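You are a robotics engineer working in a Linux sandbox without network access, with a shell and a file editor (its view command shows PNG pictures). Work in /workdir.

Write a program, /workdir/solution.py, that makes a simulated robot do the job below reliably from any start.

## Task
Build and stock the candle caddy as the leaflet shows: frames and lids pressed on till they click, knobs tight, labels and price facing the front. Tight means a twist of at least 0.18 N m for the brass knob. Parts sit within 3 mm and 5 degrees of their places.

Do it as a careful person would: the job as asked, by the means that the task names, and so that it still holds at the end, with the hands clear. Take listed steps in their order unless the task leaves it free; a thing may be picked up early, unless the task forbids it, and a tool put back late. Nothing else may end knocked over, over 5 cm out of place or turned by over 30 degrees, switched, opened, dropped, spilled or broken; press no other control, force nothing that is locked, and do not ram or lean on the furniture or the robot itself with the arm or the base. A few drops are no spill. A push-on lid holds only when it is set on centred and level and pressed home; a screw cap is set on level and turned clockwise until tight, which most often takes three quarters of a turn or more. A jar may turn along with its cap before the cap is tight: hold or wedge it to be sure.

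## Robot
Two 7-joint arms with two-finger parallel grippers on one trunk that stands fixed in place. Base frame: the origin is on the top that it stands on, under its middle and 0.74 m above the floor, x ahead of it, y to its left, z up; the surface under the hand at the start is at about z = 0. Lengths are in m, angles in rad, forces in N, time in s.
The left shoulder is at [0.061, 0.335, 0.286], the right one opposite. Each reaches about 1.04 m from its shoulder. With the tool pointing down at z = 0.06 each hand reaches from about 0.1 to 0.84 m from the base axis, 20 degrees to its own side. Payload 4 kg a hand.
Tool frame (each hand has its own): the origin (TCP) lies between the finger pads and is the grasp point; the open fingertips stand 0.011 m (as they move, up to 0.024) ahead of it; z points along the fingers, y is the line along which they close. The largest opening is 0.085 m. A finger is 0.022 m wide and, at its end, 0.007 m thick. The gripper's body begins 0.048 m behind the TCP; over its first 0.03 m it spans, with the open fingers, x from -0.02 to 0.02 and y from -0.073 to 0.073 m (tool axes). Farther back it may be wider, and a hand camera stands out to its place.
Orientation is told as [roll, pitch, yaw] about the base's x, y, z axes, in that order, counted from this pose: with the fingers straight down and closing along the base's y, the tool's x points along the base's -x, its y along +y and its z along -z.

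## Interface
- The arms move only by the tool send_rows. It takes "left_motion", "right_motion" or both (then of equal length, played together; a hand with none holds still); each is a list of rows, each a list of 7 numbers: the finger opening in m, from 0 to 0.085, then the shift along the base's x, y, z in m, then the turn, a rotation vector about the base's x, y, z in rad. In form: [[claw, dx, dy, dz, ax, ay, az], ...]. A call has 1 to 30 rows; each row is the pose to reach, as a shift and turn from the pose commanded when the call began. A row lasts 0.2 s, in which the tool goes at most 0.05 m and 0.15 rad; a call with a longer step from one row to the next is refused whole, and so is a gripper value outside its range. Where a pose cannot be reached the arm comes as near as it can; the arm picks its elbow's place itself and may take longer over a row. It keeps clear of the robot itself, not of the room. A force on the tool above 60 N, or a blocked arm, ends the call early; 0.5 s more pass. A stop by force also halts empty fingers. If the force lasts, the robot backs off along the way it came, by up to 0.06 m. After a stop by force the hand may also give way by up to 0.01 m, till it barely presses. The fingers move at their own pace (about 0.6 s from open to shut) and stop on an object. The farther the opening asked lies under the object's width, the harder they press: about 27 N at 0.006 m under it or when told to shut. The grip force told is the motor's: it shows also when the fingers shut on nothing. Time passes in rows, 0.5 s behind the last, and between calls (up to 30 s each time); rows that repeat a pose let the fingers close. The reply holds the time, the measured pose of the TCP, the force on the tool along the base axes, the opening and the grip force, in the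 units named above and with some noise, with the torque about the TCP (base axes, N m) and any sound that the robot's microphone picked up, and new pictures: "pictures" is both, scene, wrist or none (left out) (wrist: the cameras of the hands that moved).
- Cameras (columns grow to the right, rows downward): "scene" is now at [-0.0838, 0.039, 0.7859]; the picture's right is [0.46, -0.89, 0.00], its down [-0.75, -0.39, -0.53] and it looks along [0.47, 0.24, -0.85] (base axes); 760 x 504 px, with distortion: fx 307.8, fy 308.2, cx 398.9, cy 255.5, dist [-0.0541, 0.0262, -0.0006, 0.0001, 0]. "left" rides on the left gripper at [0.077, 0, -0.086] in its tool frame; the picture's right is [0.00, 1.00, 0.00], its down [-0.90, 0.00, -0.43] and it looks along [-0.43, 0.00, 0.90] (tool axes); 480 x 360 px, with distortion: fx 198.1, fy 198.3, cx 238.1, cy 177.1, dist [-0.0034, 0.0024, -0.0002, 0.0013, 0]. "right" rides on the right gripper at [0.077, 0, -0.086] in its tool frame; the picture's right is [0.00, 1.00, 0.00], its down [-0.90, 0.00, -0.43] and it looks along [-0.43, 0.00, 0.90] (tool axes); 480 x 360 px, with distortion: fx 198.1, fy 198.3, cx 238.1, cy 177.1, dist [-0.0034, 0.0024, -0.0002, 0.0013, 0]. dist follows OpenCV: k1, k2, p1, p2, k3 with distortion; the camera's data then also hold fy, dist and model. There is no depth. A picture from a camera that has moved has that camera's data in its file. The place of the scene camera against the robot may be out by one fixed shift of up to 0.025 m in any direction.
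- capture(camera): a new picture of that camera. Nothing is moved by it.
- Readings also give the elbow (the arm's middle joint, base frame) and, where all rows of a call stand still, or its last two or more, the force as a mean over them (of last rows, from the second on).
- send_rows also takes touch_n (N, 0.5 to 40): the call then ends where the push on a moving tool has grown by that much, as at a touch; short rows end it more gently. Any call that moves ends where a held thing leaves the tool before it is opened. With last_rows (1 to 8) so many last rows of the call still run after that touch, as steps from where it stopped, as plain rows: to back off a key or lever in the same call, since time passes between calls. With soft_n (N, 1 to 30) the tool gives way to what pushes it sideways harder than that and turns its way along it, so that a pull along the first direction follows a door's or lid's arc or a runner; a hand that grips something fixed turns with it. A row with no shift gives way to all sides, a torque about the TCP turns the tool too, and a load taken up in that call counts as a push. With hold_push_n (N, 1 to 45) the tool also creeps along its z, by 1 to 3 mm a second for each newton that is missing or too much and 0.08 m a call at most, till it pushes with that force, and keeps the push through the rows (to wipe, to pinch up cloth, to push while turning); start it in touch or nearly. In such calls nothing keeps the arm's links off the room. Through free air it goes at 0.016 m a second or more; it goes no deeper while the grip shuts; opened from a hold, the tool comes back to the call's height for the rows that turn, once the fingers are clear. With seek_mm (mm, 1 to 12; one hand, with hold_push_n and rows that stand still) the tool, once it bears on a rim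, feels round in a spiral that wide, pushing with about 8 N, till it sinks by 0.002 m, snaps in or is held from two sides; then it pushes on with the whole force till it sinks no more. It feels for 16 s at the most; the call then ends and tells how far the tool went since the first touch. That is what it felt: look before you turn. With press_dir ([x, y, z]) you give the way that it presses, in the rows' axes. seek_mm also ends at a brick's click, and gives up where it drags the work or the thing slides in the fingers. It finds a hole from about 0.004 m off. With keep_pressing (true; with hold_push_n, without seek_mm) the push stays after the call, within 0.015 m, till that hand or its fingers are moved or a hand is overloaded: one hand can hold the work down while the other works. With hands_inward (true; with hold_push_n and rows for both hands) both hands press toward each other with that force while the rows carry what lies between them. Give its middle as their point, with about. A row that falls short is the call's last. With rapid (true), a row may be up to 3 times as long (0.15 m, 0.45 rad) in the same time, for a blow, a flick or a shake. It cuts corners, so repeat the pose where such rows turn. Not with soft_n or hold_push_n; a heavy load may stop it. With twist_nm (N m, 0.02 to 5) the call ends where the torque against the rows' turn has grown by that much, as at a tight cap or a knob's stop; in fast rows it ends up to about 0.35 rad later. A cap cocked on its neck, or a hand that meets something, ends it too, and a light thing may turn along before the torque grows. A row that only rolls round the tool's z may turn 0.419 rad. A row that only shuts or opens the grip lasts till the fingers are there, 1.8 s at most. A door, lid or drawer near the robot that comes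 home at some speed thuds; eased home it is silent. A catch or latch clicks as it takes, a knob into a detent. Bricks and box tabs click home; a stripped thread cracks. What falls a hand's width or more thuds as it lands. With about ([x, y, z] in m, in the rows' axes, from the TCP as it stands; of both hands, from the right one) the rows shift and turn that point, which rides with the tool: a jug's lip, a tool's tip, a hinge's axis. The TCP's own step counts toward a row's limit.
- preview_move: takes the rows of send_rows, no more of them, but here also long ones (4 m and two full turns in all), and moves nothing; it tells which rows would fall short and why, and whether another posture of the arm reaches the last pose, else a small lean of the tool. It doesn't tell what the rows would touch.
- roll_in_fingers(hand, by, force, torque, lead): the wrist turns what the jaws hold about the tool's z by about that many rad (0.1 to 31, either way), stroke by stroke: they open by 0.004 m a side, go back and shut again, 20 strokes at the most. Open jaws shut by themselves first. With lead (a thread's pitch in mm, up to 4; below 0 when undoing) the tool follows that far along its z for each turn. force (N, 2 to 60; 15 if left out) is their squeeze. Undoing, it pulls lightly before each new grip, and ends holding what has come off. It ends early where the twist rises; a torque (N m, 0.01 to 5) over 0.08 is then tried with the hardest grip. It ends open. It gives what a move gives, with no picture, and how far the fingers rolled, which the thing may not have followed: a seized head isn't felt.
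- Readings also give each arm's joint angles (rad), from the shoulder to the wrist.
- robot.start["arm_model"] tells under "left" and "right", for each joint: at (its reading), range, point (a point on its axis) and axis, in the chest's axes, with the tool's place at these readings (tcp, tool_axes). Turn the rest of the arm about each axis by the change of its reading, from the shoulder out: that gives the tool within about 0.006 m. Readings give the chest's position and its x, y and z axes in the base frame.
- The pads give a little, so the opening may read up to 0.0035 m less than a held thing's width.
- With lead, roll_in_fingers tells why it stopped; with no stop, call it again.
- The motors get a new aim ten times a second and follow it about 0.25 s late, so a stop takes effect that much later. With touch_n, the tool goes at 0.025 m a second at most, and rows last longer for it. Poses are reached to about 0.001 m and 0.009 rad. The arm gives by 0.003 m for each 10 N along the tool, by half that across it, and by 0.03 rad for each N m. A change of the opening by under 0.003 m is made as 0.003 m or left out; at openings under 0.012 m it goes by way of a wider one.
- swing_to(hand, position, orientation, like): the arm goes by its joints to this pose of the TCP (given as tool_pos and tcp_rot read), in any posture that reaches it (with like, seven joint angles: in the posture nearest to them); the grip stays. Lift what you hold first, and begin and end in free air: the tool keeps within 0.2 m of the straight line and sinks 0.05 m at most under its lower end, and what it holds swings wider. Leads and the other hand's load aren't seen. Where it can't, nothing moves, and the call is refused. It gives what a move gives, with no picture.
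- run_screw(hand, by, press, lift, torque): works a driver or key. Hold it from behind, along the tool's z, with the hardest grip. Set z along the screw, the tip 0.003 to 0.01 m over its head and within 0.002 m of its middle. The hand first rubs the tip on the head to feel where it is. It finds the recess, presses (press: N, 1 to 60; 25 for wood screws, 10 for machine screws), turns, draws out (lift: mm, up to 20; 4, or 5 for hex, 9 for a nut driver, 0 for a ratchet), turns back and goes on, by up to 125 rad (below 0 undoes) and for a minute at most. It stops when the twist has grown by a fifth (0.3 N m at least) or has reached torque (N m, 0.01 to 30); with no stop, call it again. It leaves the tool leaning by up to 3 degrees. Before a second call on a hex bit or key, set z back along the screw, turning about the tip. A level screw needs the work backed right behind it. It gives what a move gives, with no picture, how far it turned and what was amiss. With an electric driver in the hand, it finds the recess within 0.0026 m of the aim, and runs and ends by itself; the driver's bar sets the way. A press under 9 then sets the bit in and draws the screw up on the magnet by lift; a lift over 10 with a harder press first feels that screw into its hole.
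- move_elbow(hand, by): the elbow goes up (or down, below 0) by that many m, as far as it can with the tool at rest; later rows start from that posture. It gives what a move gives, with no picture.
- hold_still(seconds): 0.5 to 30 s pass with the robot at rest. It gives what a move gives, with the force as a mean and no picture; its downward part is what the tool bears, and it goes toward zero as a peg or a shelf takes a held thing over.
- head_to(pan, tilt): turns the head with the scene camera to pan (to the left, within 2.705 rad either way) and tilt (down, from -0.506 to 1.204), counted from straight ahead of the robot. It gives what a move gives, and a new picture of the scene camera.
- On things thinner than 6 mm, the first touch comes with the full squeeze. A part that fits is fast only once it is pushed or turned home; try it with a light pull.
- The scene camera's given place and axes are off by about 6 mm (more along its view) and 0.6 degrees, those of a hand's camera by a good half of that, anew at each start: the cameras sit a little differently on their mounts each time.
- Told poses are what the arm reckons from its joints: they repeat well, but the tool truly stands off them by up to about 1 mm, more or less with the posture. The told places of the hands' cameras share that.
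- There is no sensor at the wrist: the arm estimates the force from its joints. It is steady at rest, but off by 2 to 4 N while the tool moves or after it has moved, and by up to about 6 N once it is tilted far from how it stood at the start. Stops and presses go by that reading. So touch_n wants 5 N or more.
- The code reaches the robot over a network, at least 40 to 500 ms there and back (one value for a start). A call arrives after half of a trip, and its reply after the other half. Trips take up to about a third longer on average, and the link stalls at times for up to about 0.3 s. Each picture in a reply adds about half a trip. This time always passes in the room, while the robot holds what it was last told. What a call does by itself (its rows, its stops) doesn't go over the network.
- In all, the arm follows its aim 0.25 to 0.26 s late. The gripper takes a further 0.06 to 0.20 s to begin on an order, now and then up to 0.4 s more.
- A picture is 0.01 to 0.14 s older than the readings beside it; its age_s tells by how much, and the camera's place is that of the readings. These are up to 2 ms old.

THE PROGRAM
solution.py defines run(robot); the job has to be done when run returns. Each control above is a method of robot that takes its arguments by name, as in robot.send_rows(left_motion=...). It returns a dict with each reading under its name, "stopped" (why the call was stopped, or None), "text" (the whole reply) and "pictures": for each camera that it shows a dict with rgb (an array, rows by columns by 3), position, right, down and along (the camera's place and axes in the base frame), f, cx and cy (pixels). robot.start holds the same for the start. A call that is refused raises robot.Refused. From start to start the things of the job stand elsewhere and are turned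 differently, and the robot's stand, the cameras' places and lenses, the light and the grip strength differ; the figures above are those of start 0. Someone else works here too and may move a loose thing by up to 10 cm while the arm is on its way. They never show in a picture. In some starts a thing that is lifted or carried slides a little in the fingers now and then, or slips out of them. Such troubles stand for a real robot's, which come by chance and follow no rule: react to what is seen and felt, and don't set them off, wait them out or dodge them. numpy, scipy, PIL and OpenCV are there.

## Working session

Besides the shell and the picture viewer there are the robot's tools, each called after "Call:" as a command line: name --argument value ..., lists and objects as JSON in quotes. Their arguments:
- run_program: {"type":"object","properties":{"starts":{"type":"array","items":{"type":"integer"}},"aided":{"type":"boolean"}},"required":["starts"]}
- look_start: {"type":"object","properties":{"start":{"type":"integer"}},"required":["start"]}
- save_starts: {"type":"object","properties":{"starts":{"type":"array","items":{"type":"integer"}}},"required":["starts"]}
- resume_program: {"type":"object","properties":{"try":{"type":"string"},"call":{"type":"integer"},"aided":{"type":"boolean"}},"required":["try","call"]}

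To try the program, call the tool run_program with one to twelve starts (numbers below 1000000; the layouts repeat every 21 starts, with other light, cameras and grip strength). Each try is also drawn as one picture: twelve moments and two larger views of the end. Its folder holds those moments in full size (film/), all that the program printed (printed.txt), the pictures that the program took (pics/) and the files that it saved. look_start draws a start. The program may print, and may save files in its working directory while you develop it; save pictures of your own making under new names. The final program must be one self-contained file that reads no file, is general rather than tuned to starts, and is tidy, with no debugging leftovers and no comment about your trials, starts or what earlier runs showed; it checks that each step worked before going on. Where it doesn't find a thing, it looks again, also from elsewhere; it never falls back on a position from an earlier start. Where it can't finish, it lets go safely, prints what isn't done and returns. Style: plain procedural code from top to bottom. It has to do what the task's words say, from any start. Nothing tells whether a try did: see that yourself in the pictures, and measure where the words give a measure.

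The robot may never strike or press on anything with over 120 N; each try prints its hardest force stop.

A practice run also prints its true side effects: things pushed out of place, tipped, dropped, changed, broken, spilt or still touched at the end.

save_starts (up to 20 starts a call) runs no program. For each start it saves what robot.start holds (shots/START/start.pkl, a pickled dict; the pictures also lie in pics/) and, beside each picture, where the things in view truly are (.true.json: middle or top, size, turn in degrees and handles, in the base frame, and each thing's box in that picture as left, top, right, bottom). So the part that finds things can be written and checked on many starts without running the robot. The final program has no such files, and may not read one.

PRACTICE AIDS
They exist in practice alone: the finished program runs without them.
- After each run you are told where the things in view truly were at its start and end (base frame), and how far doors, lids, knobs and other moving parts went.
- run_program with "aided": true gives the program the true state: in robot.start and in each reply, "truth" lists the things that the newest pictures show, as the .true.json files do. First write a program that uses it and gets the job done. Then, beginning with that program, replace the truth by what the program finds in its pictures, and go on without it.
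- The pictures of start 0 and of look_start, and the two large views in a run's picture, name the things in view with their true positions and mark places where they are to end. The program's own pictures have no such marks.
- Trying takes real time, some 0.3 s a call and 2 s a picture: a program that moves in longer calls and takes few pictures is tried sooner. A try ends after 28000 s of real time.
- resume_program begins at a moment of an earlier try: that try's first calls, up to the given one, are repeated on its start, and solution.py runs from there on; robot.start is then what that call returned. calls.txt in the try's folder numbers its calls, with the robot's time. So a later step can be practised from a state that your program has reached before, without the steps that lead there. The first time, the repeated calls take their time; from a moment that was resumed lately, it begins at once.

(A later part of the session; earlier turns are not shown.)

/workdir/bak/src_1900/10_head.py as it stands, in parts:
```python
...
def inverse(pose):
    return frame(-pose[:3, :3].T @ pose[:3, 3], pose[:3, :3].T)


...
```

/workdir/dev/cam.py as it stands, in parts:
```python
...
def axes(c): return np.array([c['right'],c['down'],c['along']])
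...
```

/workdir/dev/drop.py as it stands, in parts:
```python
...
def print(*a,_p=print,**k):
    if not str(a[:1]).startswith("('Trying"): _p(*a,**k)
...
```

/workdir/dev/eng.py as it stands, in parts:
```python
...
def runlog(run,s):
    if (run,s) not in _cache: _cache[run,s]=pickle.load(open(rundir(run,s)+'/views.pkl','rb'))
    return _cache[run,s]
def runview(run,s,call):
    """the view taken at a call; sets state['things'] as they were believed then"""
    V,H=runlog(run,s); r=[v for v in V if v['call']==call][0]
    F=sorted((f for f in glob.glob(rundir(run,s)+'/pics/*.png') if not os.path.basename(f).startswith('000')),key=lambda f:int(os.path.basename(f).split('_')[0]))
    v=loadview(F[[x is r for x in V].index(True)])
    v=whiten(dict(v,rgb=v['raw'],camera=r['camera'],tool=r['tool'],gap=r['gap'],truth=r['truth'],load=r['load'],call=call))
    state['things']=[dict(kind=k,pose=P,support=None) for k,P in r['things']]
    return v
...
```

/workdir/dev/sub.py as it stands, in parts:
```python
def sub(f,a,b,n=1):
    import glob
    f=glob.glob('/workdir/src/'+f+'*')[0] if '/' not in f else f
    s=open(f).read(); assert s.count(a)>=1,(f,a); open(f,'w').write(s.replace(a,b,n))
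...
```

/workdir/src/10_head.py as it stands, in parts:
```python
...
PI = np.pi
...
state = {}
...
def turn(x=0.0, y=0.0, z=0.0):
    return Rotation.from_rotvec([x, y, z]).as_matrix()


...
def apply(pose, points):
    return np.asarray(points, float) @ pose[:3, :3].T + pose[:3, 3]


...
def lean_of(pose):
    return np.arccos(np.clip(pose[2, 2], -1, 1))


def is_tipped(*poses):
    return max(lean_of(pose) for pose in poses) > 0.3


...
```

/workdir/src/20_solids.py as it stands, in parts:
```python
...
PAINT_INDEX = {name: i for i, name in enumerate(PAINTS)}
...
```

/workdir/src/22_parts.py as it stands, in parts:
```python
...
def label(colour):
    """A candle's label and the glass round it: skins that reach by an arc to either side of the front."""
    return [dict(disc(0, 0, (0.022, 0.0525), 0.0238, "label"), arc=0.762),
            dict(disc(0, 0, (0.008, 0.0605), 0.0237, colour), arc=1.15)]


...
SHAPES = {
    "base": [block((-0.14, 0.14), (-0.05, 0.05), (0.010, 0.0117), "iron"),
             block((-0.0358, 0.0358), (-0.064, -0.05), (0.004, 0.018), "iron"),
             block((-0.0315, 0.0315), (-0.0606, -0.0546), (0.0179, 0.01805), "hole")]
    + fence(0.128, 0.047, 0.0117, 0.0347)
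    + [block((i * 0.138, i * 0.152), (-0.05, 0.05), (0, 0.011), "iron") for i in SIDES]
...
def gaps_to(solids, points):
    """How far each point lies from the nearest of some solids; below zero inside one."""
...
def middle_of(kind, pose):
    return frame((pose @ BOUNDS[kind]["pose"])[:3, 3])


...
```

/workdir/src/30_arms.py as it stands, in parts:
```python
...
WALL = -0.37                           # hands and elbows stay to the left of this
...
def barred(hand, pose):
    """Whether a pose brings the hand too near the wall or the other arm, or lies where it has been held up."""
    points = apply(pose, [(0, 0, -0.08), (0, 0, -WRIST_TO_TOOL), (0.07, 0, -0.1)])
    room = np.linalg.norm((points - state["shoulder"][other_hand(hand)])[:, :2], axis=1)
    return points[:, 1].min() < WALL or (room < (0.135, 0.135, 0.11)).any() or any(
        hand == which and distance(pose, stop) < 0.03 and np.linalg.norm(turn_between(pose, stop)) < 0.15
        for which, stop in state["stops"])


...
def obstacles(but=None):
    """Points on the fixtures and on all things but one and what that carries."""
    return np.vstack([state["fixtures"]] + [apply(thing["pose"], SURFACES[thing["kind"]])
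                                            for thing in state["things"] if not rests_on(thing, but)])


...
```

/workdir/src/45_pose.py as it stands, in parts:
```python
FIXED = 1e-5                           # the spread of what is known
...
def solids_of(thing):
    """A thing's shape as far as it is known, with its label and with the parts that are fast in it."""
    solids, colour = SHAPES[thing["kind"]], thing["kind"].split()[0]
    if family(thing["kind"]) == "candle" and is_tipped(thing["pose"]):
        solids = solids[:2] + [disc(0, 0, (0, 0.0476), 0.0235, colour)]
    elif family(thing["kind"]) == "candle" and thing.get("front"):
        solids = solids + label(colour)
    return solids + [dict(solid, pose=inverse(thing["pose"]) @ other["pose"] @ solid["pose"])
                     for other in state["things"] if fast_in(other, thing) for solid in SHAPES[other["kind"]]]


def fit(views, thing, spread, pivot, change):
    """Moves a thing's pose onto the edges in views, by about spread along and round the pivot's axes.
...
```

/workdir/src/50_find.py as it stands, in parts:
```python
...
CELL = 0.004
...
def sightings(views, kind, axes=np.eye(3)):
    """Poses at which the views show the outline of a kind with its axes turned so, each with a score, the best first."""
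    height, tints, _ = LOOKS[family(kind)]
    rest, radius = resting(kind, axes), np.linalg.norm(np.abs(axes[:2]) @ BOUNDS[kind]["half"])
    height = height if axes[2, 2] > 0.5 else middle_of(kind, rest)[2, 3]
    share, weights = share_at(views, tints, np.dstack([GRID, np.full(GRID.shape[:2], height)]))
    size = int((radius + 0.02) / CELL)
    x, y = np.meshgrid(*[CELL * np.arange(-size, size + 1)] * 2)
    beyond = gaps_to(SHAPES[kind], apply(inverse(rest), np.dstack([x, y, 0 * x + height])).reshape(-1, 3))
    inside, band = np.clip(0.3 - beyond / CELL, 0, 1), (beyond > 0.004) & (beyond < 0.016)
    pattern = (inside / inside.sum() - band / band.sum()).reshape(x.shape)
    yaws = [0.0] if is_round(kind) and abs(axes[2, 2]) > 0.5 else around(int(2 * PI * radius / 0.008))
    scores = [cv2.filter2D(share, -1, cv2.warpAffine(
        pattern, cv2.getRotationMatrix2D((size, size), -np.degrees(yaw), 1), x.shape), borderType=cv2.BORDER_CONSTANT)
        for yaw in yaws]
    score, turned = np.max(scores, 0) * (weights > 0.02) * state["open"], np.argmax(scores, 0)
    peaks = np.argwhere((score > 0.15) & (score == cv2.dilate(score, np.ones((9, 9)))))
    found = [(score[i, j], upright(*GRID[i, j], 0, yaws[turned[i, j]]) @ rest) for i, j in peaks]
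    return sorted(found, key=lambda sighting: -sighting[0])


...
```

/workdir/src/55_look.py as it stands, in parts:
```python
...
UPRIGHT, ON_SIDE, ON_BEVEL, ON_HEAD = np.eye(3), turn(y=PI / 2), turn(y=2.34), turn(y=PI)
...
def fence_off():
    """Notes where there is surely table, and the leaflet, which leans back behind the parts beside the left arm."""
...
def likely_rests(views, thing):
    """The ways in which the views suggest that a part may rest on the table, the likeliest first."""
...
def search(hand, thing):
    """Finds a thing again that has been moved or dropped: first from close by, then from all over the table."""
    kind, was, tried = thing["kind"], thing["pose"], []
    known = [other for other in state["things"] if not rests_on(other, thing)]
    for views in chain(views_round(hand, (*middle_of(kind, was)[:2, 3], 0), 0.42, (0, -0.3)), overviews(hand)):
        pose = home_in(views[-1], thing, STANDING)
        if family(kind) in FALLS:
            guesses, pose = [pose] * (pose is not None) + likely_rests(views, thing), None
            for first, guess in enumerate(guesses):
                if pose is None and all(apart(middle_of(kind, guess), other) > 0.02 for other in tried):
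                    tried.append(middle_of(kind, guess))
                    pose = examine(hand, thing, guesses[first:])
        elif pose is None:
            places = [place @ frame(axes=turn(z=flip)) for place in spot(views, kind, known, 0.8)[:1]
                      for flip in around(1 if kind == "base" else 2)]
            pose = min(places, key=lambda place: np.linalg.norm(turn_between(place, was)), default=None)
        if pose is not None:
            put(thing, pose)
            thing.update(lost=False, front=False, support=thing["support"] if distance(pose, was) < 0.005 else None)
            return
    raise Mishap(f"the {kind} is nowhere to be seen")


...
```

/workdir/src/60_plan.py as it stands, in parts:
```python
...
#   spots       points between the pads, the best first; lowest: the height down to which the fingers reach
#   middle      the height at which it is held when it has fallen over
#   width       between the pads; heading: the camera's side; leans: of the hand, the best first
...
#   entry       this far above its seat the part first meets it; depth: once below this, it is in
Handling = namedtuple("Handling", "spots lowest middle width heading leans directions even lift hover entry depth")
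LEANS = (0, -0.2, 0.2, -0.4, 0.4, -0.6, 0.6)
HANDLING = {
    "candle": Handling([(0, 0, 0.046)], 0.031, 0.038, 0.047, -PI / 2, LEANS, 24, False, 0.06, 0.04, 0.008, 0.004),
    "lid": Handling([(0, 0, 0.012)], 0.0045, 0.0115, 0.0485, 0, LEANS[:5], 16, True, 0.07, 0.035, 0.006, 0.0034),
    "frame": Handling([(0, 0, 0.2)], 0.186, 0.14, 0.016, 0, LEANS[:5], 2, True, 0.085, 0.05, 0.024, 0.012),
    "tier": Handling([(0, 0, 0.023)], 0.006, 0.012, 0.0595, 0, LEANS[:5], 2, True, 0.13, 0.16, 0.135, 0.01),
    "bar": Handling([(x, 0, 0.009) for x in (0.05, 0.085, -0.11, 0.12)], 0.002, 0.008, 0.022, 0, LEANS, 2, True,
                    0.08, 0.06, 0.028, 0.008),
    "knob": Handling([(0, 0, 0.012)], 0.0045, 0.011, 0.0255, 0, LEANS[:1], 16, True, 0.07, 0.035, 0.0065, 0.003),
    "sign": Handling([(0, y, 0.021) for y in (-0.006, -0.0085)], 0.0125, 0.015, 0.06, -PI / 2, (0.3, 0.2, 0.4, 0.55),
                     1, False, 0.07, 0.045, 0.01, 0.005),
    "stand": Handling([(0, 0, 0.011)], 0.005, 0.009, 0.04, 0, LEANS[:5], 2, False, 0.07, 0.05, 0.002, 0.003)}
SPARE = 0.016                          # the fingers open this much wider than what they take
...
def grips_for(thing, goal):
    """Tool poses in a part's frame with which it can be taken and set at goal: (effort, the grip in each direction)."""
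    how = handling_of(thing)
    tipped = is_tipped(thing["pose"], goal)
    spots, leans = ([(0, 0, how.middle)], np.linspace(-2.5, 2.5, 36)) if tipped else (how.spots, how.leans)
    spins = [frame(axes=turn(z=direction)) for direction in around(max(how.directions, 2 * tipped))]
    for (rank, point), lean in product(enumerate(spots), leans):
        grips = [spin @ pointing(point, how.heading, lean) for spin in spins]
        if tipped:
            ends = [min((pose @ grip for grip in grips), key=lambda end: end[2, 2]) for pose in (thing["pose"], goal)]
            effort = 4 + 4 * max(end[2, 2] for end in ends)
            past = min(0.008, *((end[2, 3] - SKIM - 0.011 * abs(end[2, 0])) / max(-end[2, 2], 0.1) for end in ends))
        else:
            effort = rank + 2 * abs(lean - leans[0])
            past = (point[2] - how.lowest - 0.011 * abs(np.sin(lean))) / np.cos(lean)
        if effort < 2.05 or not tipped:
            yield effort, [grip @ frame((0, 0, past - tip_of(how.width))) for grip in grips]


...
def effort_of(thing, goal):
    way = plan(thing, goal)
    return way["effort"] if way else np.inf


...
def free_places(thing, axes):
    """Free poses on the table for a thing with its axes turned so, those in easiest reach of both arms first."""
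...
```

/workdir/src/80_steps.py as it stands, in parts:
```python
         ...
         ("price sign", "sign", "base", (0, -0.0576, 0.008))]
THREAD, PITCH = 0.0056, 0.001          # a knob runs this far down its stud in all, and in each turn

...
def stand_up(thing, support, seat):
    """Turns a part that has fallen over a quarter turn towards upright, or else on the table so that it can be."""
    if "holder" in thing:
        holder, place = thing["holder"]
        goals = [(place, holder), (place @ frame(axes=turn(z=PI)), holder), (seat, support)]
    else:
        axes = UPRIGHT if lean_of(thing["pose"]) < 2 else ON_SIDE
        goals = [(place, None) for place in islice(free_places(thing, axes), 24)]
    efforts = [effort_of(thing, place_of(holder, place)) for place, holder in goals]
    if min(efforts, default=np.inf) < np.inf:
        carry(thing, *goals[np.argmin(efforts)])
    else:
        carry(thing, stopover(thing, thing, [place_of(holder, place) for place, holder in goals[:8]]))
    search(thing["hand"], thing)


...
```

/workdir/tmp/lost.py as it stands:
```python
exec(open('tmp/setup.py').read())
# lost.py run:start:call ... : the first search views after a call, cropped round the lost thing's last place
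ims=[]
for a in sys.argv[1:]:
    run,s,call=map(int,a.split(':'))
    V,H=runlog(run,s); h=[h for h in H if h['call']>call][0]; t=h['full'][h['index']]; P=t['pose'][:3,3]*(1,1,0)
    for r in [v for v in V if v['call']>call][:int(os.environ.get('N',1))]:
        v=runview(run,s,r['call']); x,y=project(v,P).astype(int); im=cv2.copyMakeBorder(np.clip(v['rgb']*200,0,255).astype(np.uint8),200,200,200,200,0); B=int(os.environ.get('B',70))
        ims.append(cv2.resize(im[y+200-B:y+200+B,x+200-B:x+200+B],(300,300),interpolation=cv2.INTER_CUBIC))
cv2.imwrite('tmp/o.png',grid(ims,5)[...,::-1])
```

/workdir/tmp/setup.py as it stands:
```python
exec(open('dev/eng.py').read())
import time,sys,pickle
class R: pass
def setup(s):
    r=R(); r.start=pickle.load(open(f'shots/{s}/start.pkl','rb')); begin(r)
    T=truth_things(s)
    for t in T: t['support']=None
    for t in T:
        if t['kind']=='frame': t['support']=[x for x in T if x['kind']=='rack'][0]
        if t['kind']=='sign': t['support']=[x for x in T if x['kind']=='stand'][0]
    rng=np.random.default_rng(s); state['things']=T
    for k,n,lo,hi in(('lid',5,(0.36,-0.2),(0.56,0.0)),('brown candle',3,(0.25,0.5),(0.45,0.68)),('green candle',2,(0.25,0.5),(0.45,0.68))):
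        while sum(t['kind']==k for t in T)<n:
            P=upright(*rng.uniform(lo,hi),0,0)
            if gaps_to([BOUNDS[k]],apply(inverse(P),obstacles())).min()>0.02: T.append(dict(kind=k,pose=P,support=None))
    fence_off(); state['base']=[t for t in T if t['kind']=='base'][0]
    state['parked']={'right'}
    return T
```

```bash
cd /workdir; cat dev/log.py; cat dev/lg.sh dev/c.sh; cat dev/sub.py
```

```text
# ---- development logging
import time as _time, pickle as _pickle, traceback as _tb, os as _os, sys as _sys
np.set_printoptions(precision=4,suppress=True,linewidth=200)
_log=open('log.txt','w'); _G=globals(); _S={'calls':0,'truth':[],'last':{},'t0':_time.time(),'depth':0}
_NAMES={'caddy base':'base','upper tier':'tier','wooden handle bar':'bar','small brown candle':'brown candle','small green candle':'green candle','chalk price sign':'sign','end frame':'frame','brass knob':'knob','small candle lid':'lid'}
def _L(*a): print(*a,file=_log,flush=True)
def _pp(P): return f"{(1000*P[:3,3]).round(1)} {np.degrees(Rotation.from_matrix(P[:3,:3]).as_euler('xyz')).round(1)}"
def _wrapf(name):
    def deco(f):
        inner=_G[name]; _G[name]=lambda *a,**k: f(inner,*a,**k)
    return deco
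_minit=Mishap.__init__
def _mi(self,*a):
    _minit(self,*a); _L('!!! MISHAP',a,'call',_S['calls'],' < '.join(f.name for f in _tb.extract_stack()[::-1] if f.name[0] not in '_<')[:120])
Mishap.__init__=_mi
@_wrapf('call')
def _call(inner,control,**k):
    _S['calls']+=1; r=inner(control,**k)
    if 'truth' in r and r.get('pictures'): _S['truth']=r['truth']['things'] if isinstance(r['truth'],dict) else r['truth']
    if control=='roll_in_fingers' and 'fingers rolled' not in r:
        _L('!!! KEYS',list(r)); r['fingers rolled']=float(r['text'].split('fingers rolled:')[1].split()[0])
    if control in('capture','hold_still') and not r.get('heard'): return r
    h=k.get('hand') or ('right' if 'right_motion' in k else 'left'); rows=k.get(h+'_motion',[]); s=state['readings']
    opts={a:b for a,b in k.items() if a not in(h+'_motion','hand','position','orientation','like','press_dir')}
    _L(f"  #{_S['calls']} t{s['t']:.0f} {h[0]} {control if control!='send_rows' else len(rows)} {opts or ''} p{(1000*tool(h)[:3,3]).round(1)} F{np.round(s[h+'_wrist_force'],0)} gap{1000*s[h+'_finger_gap']:.1f} sw{1000*(np.array(s[h+'_elbow'])-state['shoulder'][h])@unit(np.cross(apply(tool(h),(0,0,-0.31))-state['shoulder'][h],(0,0,1))):.0f} q7 {s[h+'_joint angles'][6]:.2f} J{s[h+'_joint angles'][0]:.1f},{s[h+'_joint angles'][2]:.1f}",
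       *( ['STOP',r['stopped'].split('): ')[-1][:45]] if r.get('stopped') else []),*(['HEARD',r['heard']] if r.get('heard') else []))
    odd=[l for l in r['text'].split('\n') if l.split(':')[0] not in _S['known'] and 'mean force' not in l and 'joints allow' not in l and 'stopped' not in l and l.strip()]
    if odd: _L('     TEXT',str(odd)[:400])
    return r
def _true(thing,pose):
    c=apply(pose,{'base':(0,-0.007,0)}.get(thing['kind'],(0,0,0)))
    T=[t for t in _S['truth'] if _NAMES.get(t['name'])==thing['kind']]
    if not T: return ''
    t=min(T,key=lambda t:np.hypot(t['centre'][0]-c[0],t['centre'][1]-c[1])+abs(t['foot_top_z'][0]-c[2]))
    dy=np.degrees(wrap(yaw_of(pose)-np.radians(t['yaw'])))
    if thing['kind'] in('frame','tier','bar'): dy=(dy+90)%180-90
    if thing['kind'] in('lid','knob'): dy=0
    return f"ERR {1000*(c[0]-t['centre'][0]):.1f} {1000*(c[1]-t['centre'][1]):.1f} {1000*(c[2]-t['foot_top_z'][0]):.1f} yaw {dy:.1f} tilt {t['tilt']}"
@_wrapf('take_view')
def _tv(inner,hand):
    v=inner(hand); v['call']=_S['calls']; v['hand']=hand
    _S.setdefault('views',[]).append(dict(call=v['call'],hand=hand,tool=v['tool'],gap=v['gap'],camera=v['camera'],truth=_S['truth'],things=[(t['kind'],t['pose']) for t in state['things']],load=state['load'] and [t is state['load']['thing'] for t in state['things']].index(True)))
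    return v
@_wrapf('fit')
def _fit(inner,*a,**k):
    r=inner(*a,**k); _S.setdefault('fits',[]).append(r); return r
@_wrapf('home_in')
def _hi(inner,view,thing,spread,pivot=None):
    _S['fits']=[]; P=inner(view,thing,spread,pivot); F=_S['fits']; Q=thing['pose']; b=max(F,key=lambda r:r[1]*min(r[2],30)-100*distance(r[0],Q))
    A=(Q if pivot is None else pivot)[:3,:3].T
    _S.setdefault('hi',[]).append(dict(call=view.get('call'),index=[t is thing for t in state['things']].index(True),start=Q,spread=spread,pivot=pivot,result=P,things=[(t['kind'],t['pose']) for t in state['things']],full=_pickle.loads(_pickle.dumps(state['things']))))
    _L(f"    fit@{view.get('call')} {thing['kind']} {'HELD ' if spread[2]==0.005 else ''}{'NONE ' if P is None else ''}q{b[1]:.2f} n{b[2]} x{len(F)} moved {(1000*A@(b[0][:3,3]-Q[:3,3])).round(1)} {(1000*A@turn_between(Q,b[0])).round(0)} at {(1000*b[0][:3,3]).round(1)}",_true(thing,b[0]))
    return P
for _n in('read_label','read_price'):
    @_wrapf(_n)
    def _rl(inner,views,thing):
        Q=thing['pose']; r=inner(views,thing); _L(f"    front@{views[-1].get('call')} {r} turned {np.degrees(turn_between(Q,thing['pose'])[2]):.1f} off camera {np.degrees(wrap(heading_of(views[-1]['tool'])-yaw_of(thing['pose'])+PI/2)):.0f}",_true(thing,thing['pose'])); return r
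@_wrapf('plan')
def _plan(inner,thing,goal):
    t=_time.time(); r=inner(thing,goal)
    _L(f"    plan {thing['kind']} {thing['pose'][:2,3].round(3)}",r and f"{r['hand']} e{r['effort']:.2f} head {np.degrees(heading_of(inverse(thing['pose'])@r['grasp'])):.0f} lean {np.arccos(min(1,-r['grip'][2,2])):.1f}",f'{_time.time()-t:.1f}s'); return r
@_wrapf('calibrate')
def _cal(inner,hand,base):
    inner(hand,base); _L('  mount',hand,_pp(state['mount'][hand]),'base',_pp(base['pose']),_true(base,base['pose']))
@_wrapf('survey')
def _sv(inner):
    inner()
    for t in state['things']: _L('   ',t['kind'],_pp(t['pose']))
@_wrapf('persist')
def _per(inner,action,*a):
    if action is _G['install']:
        _L(f"== install {a[0]['kind']} call {_S['calls']} t{state['readings']['t']:.0f} real {_time.time()-_S['t0']:.0f} cpu {_time.process_time():.0f}")
    def act(*b):
        try: return action(*b)
        except Mishap: raise
        except Exception: _L('!!! CRASH',_tb.format_exc()[-1500:]); raise
    return inner(act,*a)
@_wrapf('recover')
def _rec(inner):
    try: return inner()
    except Mishap: raise
    except Exception: _L('!!! CRASH',_tb.format_exc()[-1500:]); raise
@_wrapf('examine')
def _ex(inner,hand,thing,guesses):
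    _S['fits']=[]; _L(' - examine',thing['kind'],len(guesses),_pp(guesses[0])); t=_time.time(); P=inner(hand,thing,guesses)
    _S.setdefault('hi',[]).append(dict(call=_S['calls'],index=[t is thing for t in state['things']].index(True),guesses=guesses,result=P,full=_pickle.loads(_pickle.dumps(state['things']))))
    best={}
    for r in _S['fits']:
        k=(round(lean_of(r[0])/PI*2),round(r[0][2,1]) if thing['kind']=='sign' else 0)
        if k not in best or r[1]**2*r[2]**.5>best[k][1]**2*best[k][2]**.5: best[k]=r
    _L(f"    examined@{_S['calls']}",' | '.join(f"{k} q{r[1]:.2f} n{r[2]}" for k,r in best.items()),'->',None if P is None else _pp(P),f'{_time.time()-t:.0f}s')
    if P is not None:
        m=middle_of(thing['kind'],P); T=[t for t in _S['truth'] if _NAMES.get(t['name'])==thing['kind']]
        if T: t=min(T,key=lambda t:np.linalg.norm(m[:3,3]-t['centre'])); _L('    TRUE middle err',(1000*(m[:3,3]-t['centre'])).round(1),'tilt',t['tilt'],'yaw',t['yaw'])
    return P
@_wrapf('look_ahead')
def _la(inner,thing,support,seat):
    _S['fits']=[]; Q=support['pose']; inner(thing,support,seat)
    if thing['kind']=='knob' and _S['fits']: r=_S['fits'][-1]; _L(f"    stud@{_S['calls']} q{r[1]:.2f} n{r[2]} moved {(1000*(r[0]-Q)[:3,3]).round(1)}",_true(support,r[0]))
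for _n in('stand_up','true_up','fetch','set_down','let_go','search','stopover','put_back','press_lid','screw_on','inspect','look_ahead','find_front','withdraw'):
    def _mk(n):
        @_wrapf(n)
        def _w(inner,*a):
            _L(' -',n); return inner(*a)
    _mk(_n)
@_wrapf('easiest')
def _ea(inner,kind,goal,used):
    used=list(used); _os.makedirs('states',exist_ok=True)
    _pickle.dump(({k:v for k,v in state.items() if k not in('robot','readings')},used),open(f"states/{_S['calls']}.pkl",'wb'))
    return inner(kind,goal,used)
@_wrapf('run')
def _run(inner,robot):
    _S['known']=set(robot.start)|{'taken','heard'}
    try: (_G.get('_experiment') or inner)(robot)
    except Exception as e: print('CRASH',repr(e)[:100]); _L('!!! CRASH',_tb.format_exc()[-2000:])
    finally:
        _pickle.dump((_S.get('views'),_S.get('hi')),open('views.pkl','wb'))
        _L(f"END calls {_S['calls']} t{state['readings']['t']:.0f} real {_time.time()-_S['t0']:.0f} cpu {_time.process_time():.0f}")
#!/bin/bash
# lg.sh run start [from to]
f=/workdir/runs/$(printf %03d $((10#$1)))_start$2/log.txt
if [ -n "$3" ]; then awk -v a=$3 -v b=$4 '/^  #/{n=substr($1,2)+0} n>=a&&n<=b' $f; else cat $f; fi | sed -E 's/\[ +/[/g; s/ +\]/]/g; s/([0-9])\.([] ])/\1\2/g; s/  +/ /g' | cut -c1-${W:-190}
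#!/bin/bash
sed -E "s/\[ +/[/g; s/ +\]/]/g; s/([0-9])\.([] ])/\1\2/g; s/  +/ /g; s/sw-?[0-9]+ q7 [-0-9.]+//; s/the force on the tool changed.*w//; s/\{'touch_n': 6\}/T/; s/ tilt 0//; s/; the comm.*//; s/< act < persist.*//; s/ t[0-9]+ / /" | cut -c1-${W:-150}
def sub(f,a,b,n=1):
    import glob
    f=glob.glob('/workdir/src/'+f+'*')[0] if '/' not in f else f
    s=open(f).read(); assert s.count(a)>=1,(f,a); open(f,'w').write(s.replace(a,b,n))
def between(f,a,b,new):
    import glob
    f=glob.glob('/workdir/src/'+f+'*')[0] if '/' not in f else f
    s=open(f).read(); i=s.index(a); j=s.index(b,i) if b else len(s); open(f,'w').write(s[:i]+new+s[j:])
```

```bash
cd /workdir; B=60 N=2 python3 tmp/lost.py 38:63:118 38:67:117 38:70:115 38:71:125 38:73:116; for s in 63 71; do grep -n -A14 '>>> DROP lid' runs/038_start$s/log.txt | dev/c.sh | head -30; done
```

```text
134:>>> DROP lid lift 0.77 [402.4 -20.9 54.3] [-0.2 0.1 67.4]
135- #116 l 1 p[402 -21.2 79] F[-0 0 0] gap53.6  J0.9,0.1
136- #118 l 1 p[402 -21.2 79.1] F[-0 0 0] gap40.7  J0.9,0.1
137-!!! MISHAP ('the lid has slipped out',) call 118 glide < rise < fetch < take_up < bring < install 
138- #120 l 3 p[401.9 -21.7 128.8] F[-0 1 -1] gap40.7  J0.9,0.1
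139- - search
140- #121 l 7 p[464.2 -46.5 308.9] F[-0 -0 0] gap40.7  J0.8,0.1
141- fit@123 lid NONE q0.00 n0 x21 moved [0 0 0] [0 0 0] at [401.9 -20.8 0] ERR -126.1 29.2 0.0 yaw 0.0
142- #124 l 7 p[439.2 -7.2 308.6] F[-1 0 1] gap40.7  J0.9,0.3
143- #125 l 10 p[401.7 46.2 308.7] F[-1 -1 1] gap40.7  J1.1,0.6
144- fit@127 lid NONE q0.00 n0 x21 moved [0 0 0] [0 0 0] at [401.9 -20.8 0] ERR -126.1 29.2 0.0 yaw 0.0
145- #128 l 21 p[375.5 -27.5 308.8] F[-0 -1 0] gap40.7  J0.9,0.0
146- #129 l 12 p[354.6 -68.1 308.5] F[-1 1 -0] gap40.7  J0.8,-0.3
147- fit@131 lid NONE q0.00 n0 x21 moved [0 0 0] [0 0 0] at [401.9 -20.8 0] ERR -126.1 29.2 0.0 yaw 0.0
148- #132 l 7 p[444.1 34.9 400.1] F[-0 0 -2] gap40.7  J0.6,-0.1
136:>>> DROP lid carry 0.38 [434.6 157.5 133] [-0.1 0 90]
137- #123 l 1 p[435.3 157.3 157.1] F[0 1 1] gap54.8  J0.3,-0.2 HEARD thud
138- #125 l 1 p[435.3 157.3 157.1] F[0 1 2] gap40.7  J0.3,-0.2
139-!!! MISHAP ('the lid has slipped out',) call 125 travel < set_down < bring < install 
140- #127 l 3 p[435.7 156.9 207.8] F[0 1 -1] gap40.7  J0.3,-0.2
141- - search
142- #128 l 5 p[500.9 157 308.7] F[-1 1 4] gap40.7  J0.3,-0.2
143- fit@130 lid NONE q0.00 n0 x21 moved [0 0 0] [0 0 0] at [434.8 157.4 0] ERR 0.8 -119.6 0.0 yaw 0.0 tilt 180
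144- #131 l 17 p[407.9 218.7 308.6] F[0 0 1] gap40.7  J0.4,0.2
145- fit@133 lid NONE q0.00 n0 x21 moved [0 0 0] [0 0 0] at [434.8 157.4 0] ERR 0.8 -119.6 0.0 yaw 0.0 tilt 180
146- #134 l 21 p[413 141.1 308.7] F[1 1 2] gap40.7  J0.3,-0.2
147- #135 l 12 p[409.2 94.7 308.1] F[0 1 1] gap40.7  J0.2,-0.5
148- fit@137 lid NONE q0.00 n0 x21 moved [0 0 0] [0 0 0] at [434.8 157.4 0] ERR 0.8 -119.6 0.0 yaw 0.0 tilt 180
149- #138 l 21 p[411.6 559.4 399.7] F[2 -1 0] gap40.7  J-0.5,0.2
150- #139 l 8 p[250.1 703.2 399.6] F[3 -2 1] gap40.7  J-0.7,0.5
```

View /workdir/tmp/o.png

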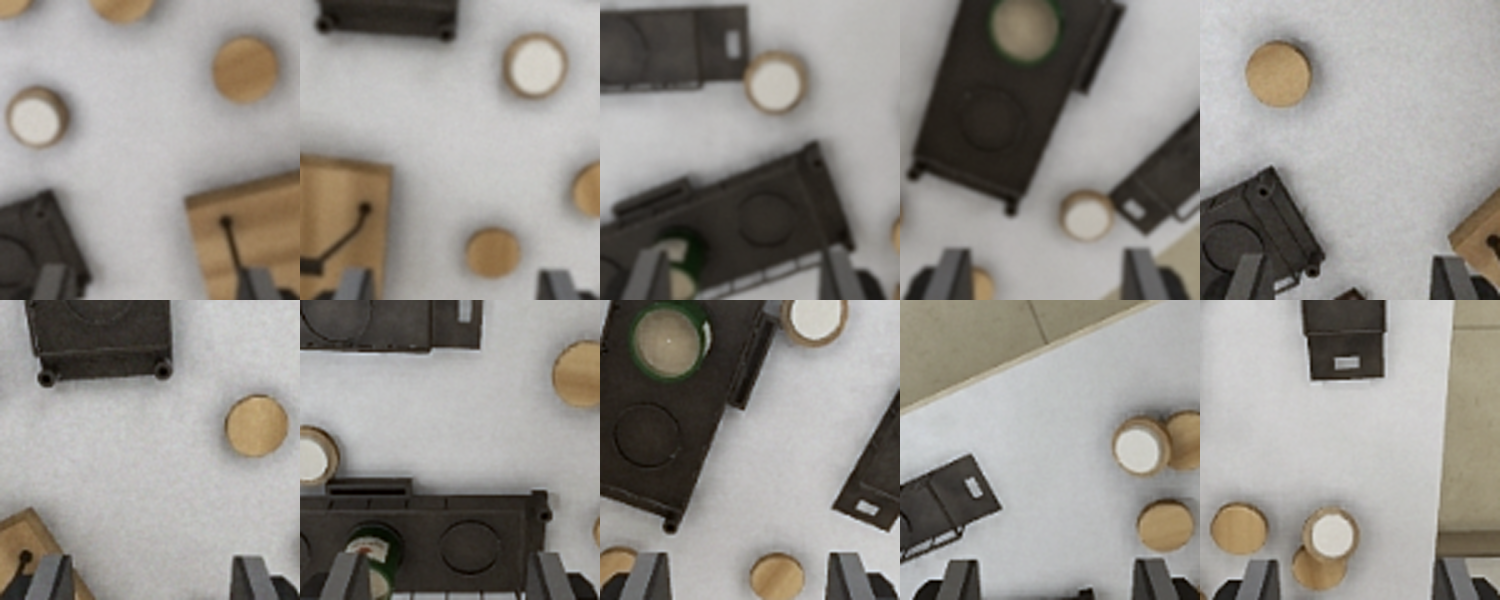

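```bash
cd /workdir; grep -n -A42 '>>> DROP frame' runs/038_start68/log.txt | dev/c.sh | cut -c1-130 | head -48; echo; grep -n -A22 '>>> DROP sign' runs/038_start64/log.txt | dev/c.sh | head -24
```

```text
222:>>> DROP frame carry 0.25 [198.8 -12.6 111.7] [-0 0.1 78.3]
223- #188 l 1 p[198.7 -12.9 321] F[-0 1 -1] gap22.3  J0.8,-0.4
224- #190 l 1 p[198.7 -12.9 320.9] F[-0 0 -1] gap8.9  J0.8,-0.4
225-!!! MISHAP ('the frame has slipped out',) call 190 travel < set_down < bring < install 
226- #192 l 3 p[199.5 -12 370.5] F[-0 -0 0] gap8.9  J0.8,-0.4
227- - search
228- #193 l 4 p[173.2 -75.1 308.3] F[-2 0 0] gap8.9  J1.0,-0.4
229- fit@195 frame NONE q0.00 n0 x21 moved [0 0 0] [0 0 0] at [198.6 -13.1 0] ERR 150.6 -63.1 3.0 yaw -85.8 tilt 91
230- - examine frame 2 [143 160 6] [126.9 90 0]
231- #196 l 10 p[111.2 -43.1 223.7] F[0 1 0] gap8.9  J1.2,-0.3
232- #199 l 12 p[111.2 60.6 247.2] F[-2 -0 -1] gap8.9  J1.2,-0.2
233- #202 l 4 p[111.2 60.7 379.9] F[0 0 -3] gap8.9  J1.1,-0.2
234-!!! MISHAP ('swing_to was refused: it found no way there; nothing moved',) call 203 call < swing < set_out < travel < views_ro
235- - search
236- #204 l 7 p[267.1 -12.6 308.1] F[2 -1 -1] gap8.9  J1.0,-0.0
237- fit@206 frame NONE q0.15 n13 x21 moved [-1.4 3.3 0] [-0 -0 54] at [195.2 -13.9 0] ERR 147.2 -63.9 3.0 yaw -82.7 tilt 91
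238- #207 l 21 p[192.5 11.2 309.1] F[1 -1 -1] gap8.9  J0.8,-0.4
239- #208 l 13 p[150.3 33.9 308.3] F[1 0 -0] gap8.9  J0.8,-0.5
240- fit@210 frame NONE q0.12 n9 x21 moved [1.2 -1 -0] [0 -0 46] at [199.9 -12.1 -0] ERR 151.9 -62.1 3.0 yaw -83.2 tilt 91
241- - examine frame 3 [188.5 10.7 6] [-164.6 90 0]
242- #211 l 7 p[162.8 4.8 482.1] F[-0 2 -1] gap8.9  J0.8,-0.5
243- #212 l 7 p[156.6 -27.9 484.5] F[-1 1 -2] gap8.9  J1.0,-0.4
244- #213 l 7 p[144.4 -49.8 486.6] F[1 -2 -1] gap8.9  J1.1,-0.3
245- #214 l 7 p[118.6 -15 482.4] F[0 -2 -0] gap8.9  J1.2,-0.2
246- #215 l 21 p[64.6 99.6 469.6] F[-0 -1 -2] gap8.9  J1.2,-0.3
247- #216 l 6 p[83.8 83.5 247.3] F[-1 -2 -0] gap8.9  J1.1,-0.3
248- #219 l 21 p[109.6 -59.7 223.6] F[0 -1 0] gap8.9  J1.1,-0.4
249- #222 l 15 p[106.8 60 247.5] F[-1 -2 1] gap8.9  J1.1,-0.3
250- examined@224 (1, 0) q0.37 n222 -> None 41s
251- - examine frame 2 [176.6 -71.4 6] [-140.6 90 0]
252- #225 l 4 p[182.9 50.4 224] F[2 -0 -1] gap8.9  J0.8,-0.1
253- #228 l 7 p[122.3 111.1 223.5] F[1 -1 -0] gap8.9  J0.7,-0.2
254- #231 l 21 p[90.4 -76.5 254.2] F[-1 1 -1] gap8.9  J1.2,-0.5
255- #232 l 4 p[79 -103.8 223.1] F[2 1 -0] gap8.9  J1.2,-0.5
256- examined@234 (1, 0) q0.09 n44 -> None 23s
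257- - examine frame 1 [-85 167.7 6] [44.6 90 0]
258- #235 l 10 p[106.3 37.1 224.1] F[-1 -2 -1] gap8.9  J0.9,-0.3
259- #238 l 7 p[106.7 122.4 223.6] F[-1 -2 -0] gap8.9  J0.7,-0.2
260- #241 l 5 p[114.1 85.5 380.3] F[-2 -0 -0] gap8.9  J0.7,-0.2
261- #242 l swing_to p[-122.9 91.8 379.8] F[0 1 -1] gap8.9  J2.0,-0.2
262- #243 l 7 p[-99 123.2 223.9] F[-1 1 -1] gap8.9  J2.1,-0.4
263- examined@245 (1, 0) q0.10 n53 -> None 44s
264- #246 l 7 p[-137.3 67.6 393.7] F[0 -0 1] gap8.9  J2.1,-0.3

427:>>> DROP sign lift 0.73 [414.7 27.5 57.9] [-0 0 82.7]
428- #342 r 1 p[424.3 26.3 90.5] F[1 -1 -1] gap65.9  J0.7,-0.0
429- #344 r 1 p[424.3 26.3 90.5] F[1 -2 -1] gap52.8  J0.7,-0.0
430-!!! MISHAP ('the sign has slipped out',) call 344 glide < rise < fetch < take_up < bring < install 
431- #346 r 3 p[425 26 140.3] F[1 -1 1] gap52.8  J0.7,0.0
432- - search
433- #347 r 8 p[382 -15.6 380.9] F[0 -1 1] gap52.8  J0.7,-0.0
434- #348 r swing_to p[419.8 -330.5 660] F[1 -1 2] gap52.8  J0.0,0.0
435- #349 l swing_to p[415 105.1 379.9] F[1 0 0] gap56.0  J0.5,-0.0
436- #350 l 3 p[440.7 88.6 308.5] F[1 0 2] gap56.0  J0.5,-0.0
437- fit@352 sign NONE q0.00 n0 x19 moved [0 0 0] [0 0 0] at [414.9 27.3 6] ERR -0.1 0.3 -0.0 yaw -0.3
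438- #353 l 21 p[387.7 49.8 308.6] F[2 1 0] gap56.0  J0.3,-0.5
439- #354 l 15 p[347.6 27.4 308.7] F[1 1 0] gap56.0  J0.2,-0.9
440- fit@356 sign NONE q0.00 n0 x19 moved [0 0 0] [0 0 0] at [414.9 27.3 6] ERR -0.1 0.3 -0.0 yaw -0.3
441- #357 l 7 p[385.5 0.9 308.6] F[0 1 -1] gap56.0  J0.3,-0.7
442- #358 l 7 p[424 -24.4 308.4] F[-1 1 -1] gap56.0  J0.5,-0.5
443- #359 l 3 p[440.9 -34.4 308.6] F[0 0 0] gap56.0  J0.6,-0.4
444- fit@361 sign NONE q0.00 n0 x19 moved [0 0 0] [0 0 0] at [414.9 27.3 6] ERR -0.1 0.3 -0.0 yaw -0.3
445- #362 l 7 p[515.9 101 400.6] F[2 -0 0] gap56.0  J0.3,-0.3
446- #363 l 7 p[538.8 357.1 400.2] F[1 1 1] gap56.0  J-0.1,-0.1
447- #364 l 7 p[436.6 576.7 400.1] F[0 2 1] gap56.0  J-0.5,0.1
448- #365 l 7 p[250.5 704.1 400.1] F[-0 0 -0] gap56.0  J-0.8,0.4
449- #368 l 7 p[428.2 532.5 400.5] F[1 0 2] gap56.0  J-0.4,0.1
```

```bash
cd /workdir; for s in 63 64 65 66 67 68 70 71 72 73 75; do echo "== $s"; grep -E '>>> |examine|TRUE' runs/038_start$s/log.txt | dev/c.sh | cut -c1-110 | awk '/>>>/{n=0} {n++; if(n<=5) print}' | grep -A4 -E 'DROP (sign|frame)' | grep -v '^--' | grep -v -E 'DROP bar|examine bar'; done | head -120
```

```text
== 63
>>> DROP frame lift 0.44 [277.5 -141.4 44.4] [-0 0 82.3]
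 - examine frame 4 [277.7 -141 6] [-0 0 82.3]
 examined@786 (0, 0) q0.92 n291 -> [277.4 -141.3 6] [-0 0 82.6] 22s
 TRUE middle err [-0.6 0.7 -0] yaw 82.0
>>> DROP sign carry 0.59 [568.6 543.9 76.3] [-0 -0.1 105.2]
 - examine sign 1 [566.8 544.6 -0] [-0 -0 104.9]
 examined@995 (0, 0) q0.83 n339 -> [567.3 544.6 0] [0 -0 104.7] 24s
 TRUE middle err [-0.7 -0.4 0.3] yaw 105.0
== 64
>>> DROP frame lift 0.97 [268.1 -123.8 88.3] [0 -0 -101.5]
 - examine frame 2 [268.3 -123.7 6] [0 -0 -101.4]
 examined@221 (0, 0) q0.97 n286 -> [267.8 -124 6] [0 -0 -101.2] 27s
 TRUE middle err [-0.2 0 0] yaw 79.0
>>> DROP sign lift 0.73 [414.7 27.5 57.9] [-0 0 82.7]
>>> FAILED price sign the sign is nowhere to be seen
== 65
>>> DROP frame carry 0.14 [198.1 -47.8 106.5] [-0 0.2 98.3]
 - examine frame 3 [6.1 -205 6] [-89.1 90 0]
 examined@211 (1, 0) q0.09 n44 -> None 37s
 - examine frame 2 [206.3 20.4 6] [161.1 90 0]
 examined@221 (1, 0) q0.08 n32 -> None 23s
>>> DROP sign lift 0.75 [541.9 654.4 58.4] [0 -0 129.7]
 - examine sign 2 [28 -58.7 2] [90 0 0]
 examined@1538 (1, 1) q0.03 n8 | (1, -1) q0.19 n38 -> None 12s
 - examine sign 2 [28 -58.7 2] [90 0 0]
 examined@1611 (1, 1) q0.04 n10 | (1, -1) q0.20 n40 -> None 8s
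== 66
>>> DROP frame lift 0.99 [257.2 -72.4 90.5] [0 -0 -56.1]
 - examine frame 1 [257.2 -72.4 6] [0 -0 -56.1]
 examined@209 (0, 0) q0.99 n330 -> [257 -72.5 6] [-0 -0 -55.7] 27s
 TRUE middle err [0 0.5 -0] yaw 124.0
>>> DROP sign lift 0.68 [458.7 673.5 54] [-0.1 0 125.9]
 - examine sign 1 [458.6 673.1 6] [0 -0 125.1]
 examined@328 (0, 0) q0.96 n123 -> [458.9 672.3 6] [0 -0 124.7] 23s
 TRUE middle err [-0.1 1.3 0.3] yaw 125.0
== 67
>>> DROP frame lift 0.47 [240.8 -111.8 46.8] [-0 0 86.7]
 - examine frame 2 [240.8 -111.2 6] [-0 0 86.4]
 examined@782 (0, 0) q0.97 n293 -> [240.7 -112 6] [0 0 86.9] 22s
 TRUE middle err [-0.3 1 -0] yaw 87.0
>>> DROP sign lift 0.57 [476.9 681.2 46.9] [-0 -0 74.1]
 - examine sign 1 [478.3 683.1 6] [-0 -0 74.5]
 examined@904 (0, 0) q0.86 n161 -> [478.8 683.2 6] [-0 0 74.4] 21s
 TRUE middle err [0.8 0.2 0.3] yaw 74.0
== 68
>>> DROP frame carry 0.25 [198.8 -12.6 111.7] [-0 0.1 78.3]
 - examine frame 2 [143 160 6] [126.9 90 0]
!!! MISHAP ('swing_to was refused: it found no way there; nothing moved',) call 203 call < swing < set_out < t
 - examine frame 3 [188.5 10.7 6] [-164.6 90 0]
 examined@224 (1, 0) q0.37 n222 -> None 41s
>>> DROP sign carry 0.79 [564.8 478 75.7] [-0.1 -0.2 76.7]
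 - examine sign 3 [547.9 468.4 0] [-0 0 57.3]
 examined@305 (0, 0) q0.21 n85 | (1, 1) q0.45 n128 | (1, -1) q0.97 n349 -> [549.8 465.1 2] [-90 -0 56.7] 32s
 TRUE middle err [0.3 0.6 -0] tilt 90 yaw 57.0
 - examine sign 3 [503.4 493.7 2] [-90 -0 -29.9]
== 70
>>> DROP frame carry 0.18 [239.7 -34.9 108.2] [-0 -0.1 -62.8]
 - examine frame 1 [245.2 -42.3 -0] [-0 0 -59.2]
 examined@985 (0, 0) q0.14 n39 -> None 22s
 - examine frame 1 [496.4 -263.1 6] [48 90 0]
 examined@994 (1, 0) q0.00 n0 -> None 16s
>>> DROP sign lift 0.34 [556.4 618.9 30.2] [0 0 -121.4]
 - examine sign 1 [556.3 618.8 6] [-0 0 -122]
 examined@1452 (0, 0) q0.85 n99 -> [556.4 619.4 6] [0 -0 -122.9] 18s
 TRUE middle err [-0.6 0.4 0.3] yaw 58.0
== 71
>>> DROP frame lift 0.92 [196.4 -63 84.4] [-0 0 81.8]
 - examine frame 2 [196.3 -62.9 6] [-0 0 81.5]
 examined@792 (0, 0) q0.99 n303 -> [196.3 -63.3 6] [-0 0 81.8] 28s
 TRUE middle err [1.3 0.7 0] yaw 82.0
>>> DROP sign lift 0.45 [527.8 695.4 37.9] [0 -0 100.9]
 - examine sign 1 [541.7 687.1 6] [-0 -0 105.2]
 examined@925 (0, 0) q0.46 n63 -> None 25s
 - examine sign 1 [511.7 685 6] [-0 -0 100.9]
 examined@1059 (0, 0) q0.52 n131 -> None 31s
== 72
>>> DROP frame carry 0.78 [323.3 -42.2 90.9] [-0.1 -0.2 -84.6]
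 - examine frame 2 [315.2 -48.1 6] [82.3 90 0]
 examined@237 (1, 0) q0.79 n271 -> [317.4 -47.2 6] [82.4 90 0] 31s
 TRUE middle err [1 -0.1 -0] tilt 91 yaw -82.0
>>> FAILED right frame no hand can bring the frame to its place
>>> DROP sign carry 0.64 [232.6 42.5 76.1] [0.1 -0.3 109.4]
 - examine sign 2 [423 -93 2] [90 0 80]
 examined@303 (1, 1) q0.12 n39 | (1, -1) q0.14 n57 -> None 34s
 - examine sign 2 [419 -93 2] [90 0 80]
 examined@374 (1, 1) q0.16 n52 | (1, -1) q0.16 n54 -> None 27s
== 73
>>> DROP frame lift 0.97 [248.2 -94.8 88.7] [-0 -0 -60.8]
 - examine frame 1 [248.2 -94.6 6] [-0 -0 -60]
 examined@791 (0, 0) q0.99 n311 -> [248 -94.8 6] [-0 -0 -59.6] 31s
 TRUE middle err [-0 0.2 0] yaw 120.0
>>> DROP sign carry 0.72 [453.4 341.7 76.1] [-0.4 0.2 140]
 - examine sign 1 [459.4 356.3 0] [0 0 135]
 examined@914 (0, 0) q0.29 n61 -> None 23s
 - examine sign 1 [454.1 342.3 -0] [0 -0 138.6]
 examined@980 (0, 0) q0.17 n35 -> None 25s
== 75
>>> DROP frame carry 0.1 [286 -21.4 103.1] [0 0.1 119.2]
 - examine frame 3 [256.5 -114.7 6] [164.6 90 0]
 examined@210 (1, 0) q0.90 n514 -> [255.5 -113.1 6] [164.5 90 0] 29s
 TRUE middle err [0.1 -0.5 0] tilt 91 yaw -165.0
 - examine frame 4 [380.7 367.3 12] [-0 -0 96.1]
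>>> DROP sign lift 0.4 [568.7 688.3 33.7] [0 -0.1 110.3]
 - examine sign 1 [553.3 679.9 6] [-0 0 111.7]
 examined@385 (0, 0) q0.45 n72 -> None 21s
 - examine sign 1 [554.9 680.6 6] [-0 0 110.3]
 examined@452 (0, 0) q0.40 n61 -> None 26s
```

```bash
cd /workdir; cp -r src bak/src_0300; cat > tmp/e1.py <<'E'
exec(open('dev/sub.py').read())
sub('50','''    beyond = gaps_to(SHAPES[kind], apply(inverse(rest), np.dstack([x, y, 0 * x + height])).reshape(-1, 3))
    inside, band = np.clip(0.3 - beyond / CELL, 0, 1), (beyond > 0.004) & (beyond < 0.016)
''','''    beyond = gaps_to(SHAPES[kind], apply(inverse(rest), np.dstack([x, y, 0 * x + height])).reshape(-1, 3))
    inside, band = np.clip(0.3 - beyond / CELL, 0, 1), (beyond > 0.004) & (beyond < 0.016)
    if kind == "lid" and axes[2, 2] < -0.5:            # only a ring of oak shows round its plug
        out = np.hypot(x, y).ravel()
        inside, band = np.exp(-((out - 0.022) / 0.0015) ** 2), band | (out < 0.014)
''')
sub('45','''        solids = solids + label(colour)
''','''        solids = solids + label(colour)
    elif thing["kind"] == "lid" and is_tipped(thing["pose"]):
        solids = solids[:2] + [dict(solids[2], paint=PAINT_INDEX["label"])]
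''')
sub('55','''            guesses, pose = [pose] * (pose is not None) + likely_rests(views, thing), None
''','''            guesses = [was] * bool(thing["support"]) + [pose] * (pose is not None) + likely_rests(views, thing)
            pose = None
''')
sub('30','''    """Whether a pose brings the hand too near the wall or the other arm, or lies where it has been held up."""''','''    """Whether a pose is too near the wall, the trunk or the other arm, or lies where the hand has been held up."""''')
sub('30','''    return points[:, 1].min() < WALL or (room''','''    return pose[0, 3] < 0.04 or points[:, 1].min() < WALL or (room''')
sub('60','''#   middle      the height at which it is held when it has fallen over''','''#   middles     the heights at which it is held when it has fallen over, the best first''')
sub('60','spots lowest middle width','spots lowest middles width')
for a,b in (('0.031, 0.038,','0.031, [0.038],'),('0.0045, 0.0115,','0.0045, [0.002],'),('0.186, 0.14,','0.186, [0.14, 0.17, 0.2],'),('0.006, 0.012,','0.006, [0.012],'),('0.002, 0.008,','0.002, [0.008],'),('0.0045, 0.011,','0.0045, [0.011],'),('0.0125, 0.015,','0.0125, [0.015],'),('0.005, 0.009,','0.005, [0.009],')): sub('60',a,b)
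sub('60','([(0, 0, how.middle)], np.linspace','([(0, 0, z) for z in how.middles], np.linspace')
sub('60','''        if effort < 2.05 or not tipped:
            yield effort,''','''        if effort < 2.05 or not tipped:
            yield effort + rank,''')
sub('60','effort = rank + 2 * abs(lean - leans[0])','effort = 2 * abs(lean - leans[0])')
sub('80','''        axes = UPRIGHT if lean_of(thing["pose"]) < 2 else ON_SIDE
''','''        axes = UPRIGHT if lean_of(thing["pose"]) < 2 and thing["kind"] != "lid" else TOPPLING
''')
sub('80','''THREAD, PITCH''','''TOPPLING = turn(y=PI / 2 - 0.2)        # on its rim and leaning, so that a lid falls upright
THREAD, PITCH''')
E
python3 tmp/e1.py
cat > tmp/t1.py <<'E'
exec(open('tmp/setup.py').read())
for s,c in ((63,118),(67,117),(70,115),(71,125),(73,116)):
    setup(s%21); V,H=runlog(38,s); h=[h for h in H if h['call']>c][0]
    rs=[v for v in V if v['call']>c][:3]; views=[runview(38,s,r['call']) for r in rs]
    state['things']=h['full']; t=h['full'][h['index']]
    T=[x for r in rs for x in r['truth'] if x['name']=='small candle lid' and x['tilt']>20][:1]
    print(s,[(x['centre'],x['tilt']) for x in T])
    for n in (1,2,3):
        G=likely_rests(views[:n],t); print('  ',n,[(round(float(a),2),p[:2,3].round(3).tolist()) for a,p in sightings(views[:n],'lid',ON_HEAD)[:3]],len(G))
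    if G:
        t['pose']=G[0]; r=fit(views,t,(0.008,0.008,FIXED,FIXED,FIXED,0.2),middle_of('lid',G[0]),np.zeros(6)); print('   fit',r[0][:3,3],r[1:])
        for w in 'left',:
            state['base']=[x for x in state['things'] if x['kind']=='base'][0]; t['pose']=r[0]; t['support']=None; fence_off(); points=obstacles(); state.update(stops=[],tall=points[(points[:,2]>0.2)&(points[:,0]>0.15)])
            E=[effort_of(t,p) for p in islice(free_places(t,TOPPLING),24)]; print('   ',np.round(E,1))
E
python3 tmp/t1.py
```

```text
63 []
   1 [] 0
   2 [] 0
   3 [] 0
67 [([0.503, 0.125, 0.01], 176)]
   1 [] 0
   2 [] 0
   3 [] 0
70 [([0.482, 0.182, 0.009], 180)]
   1 [] 0
   2 [] 0
   3 [] 0
71 [([0.434, 0.277, 0.009], 180)]
   1 [] 0
   2 [] 0
   3 [] 0
73 [([0.439, -0.013, 0.018], 151)]
   1 [] 0
   2 [] 0
   3 [] 0
```

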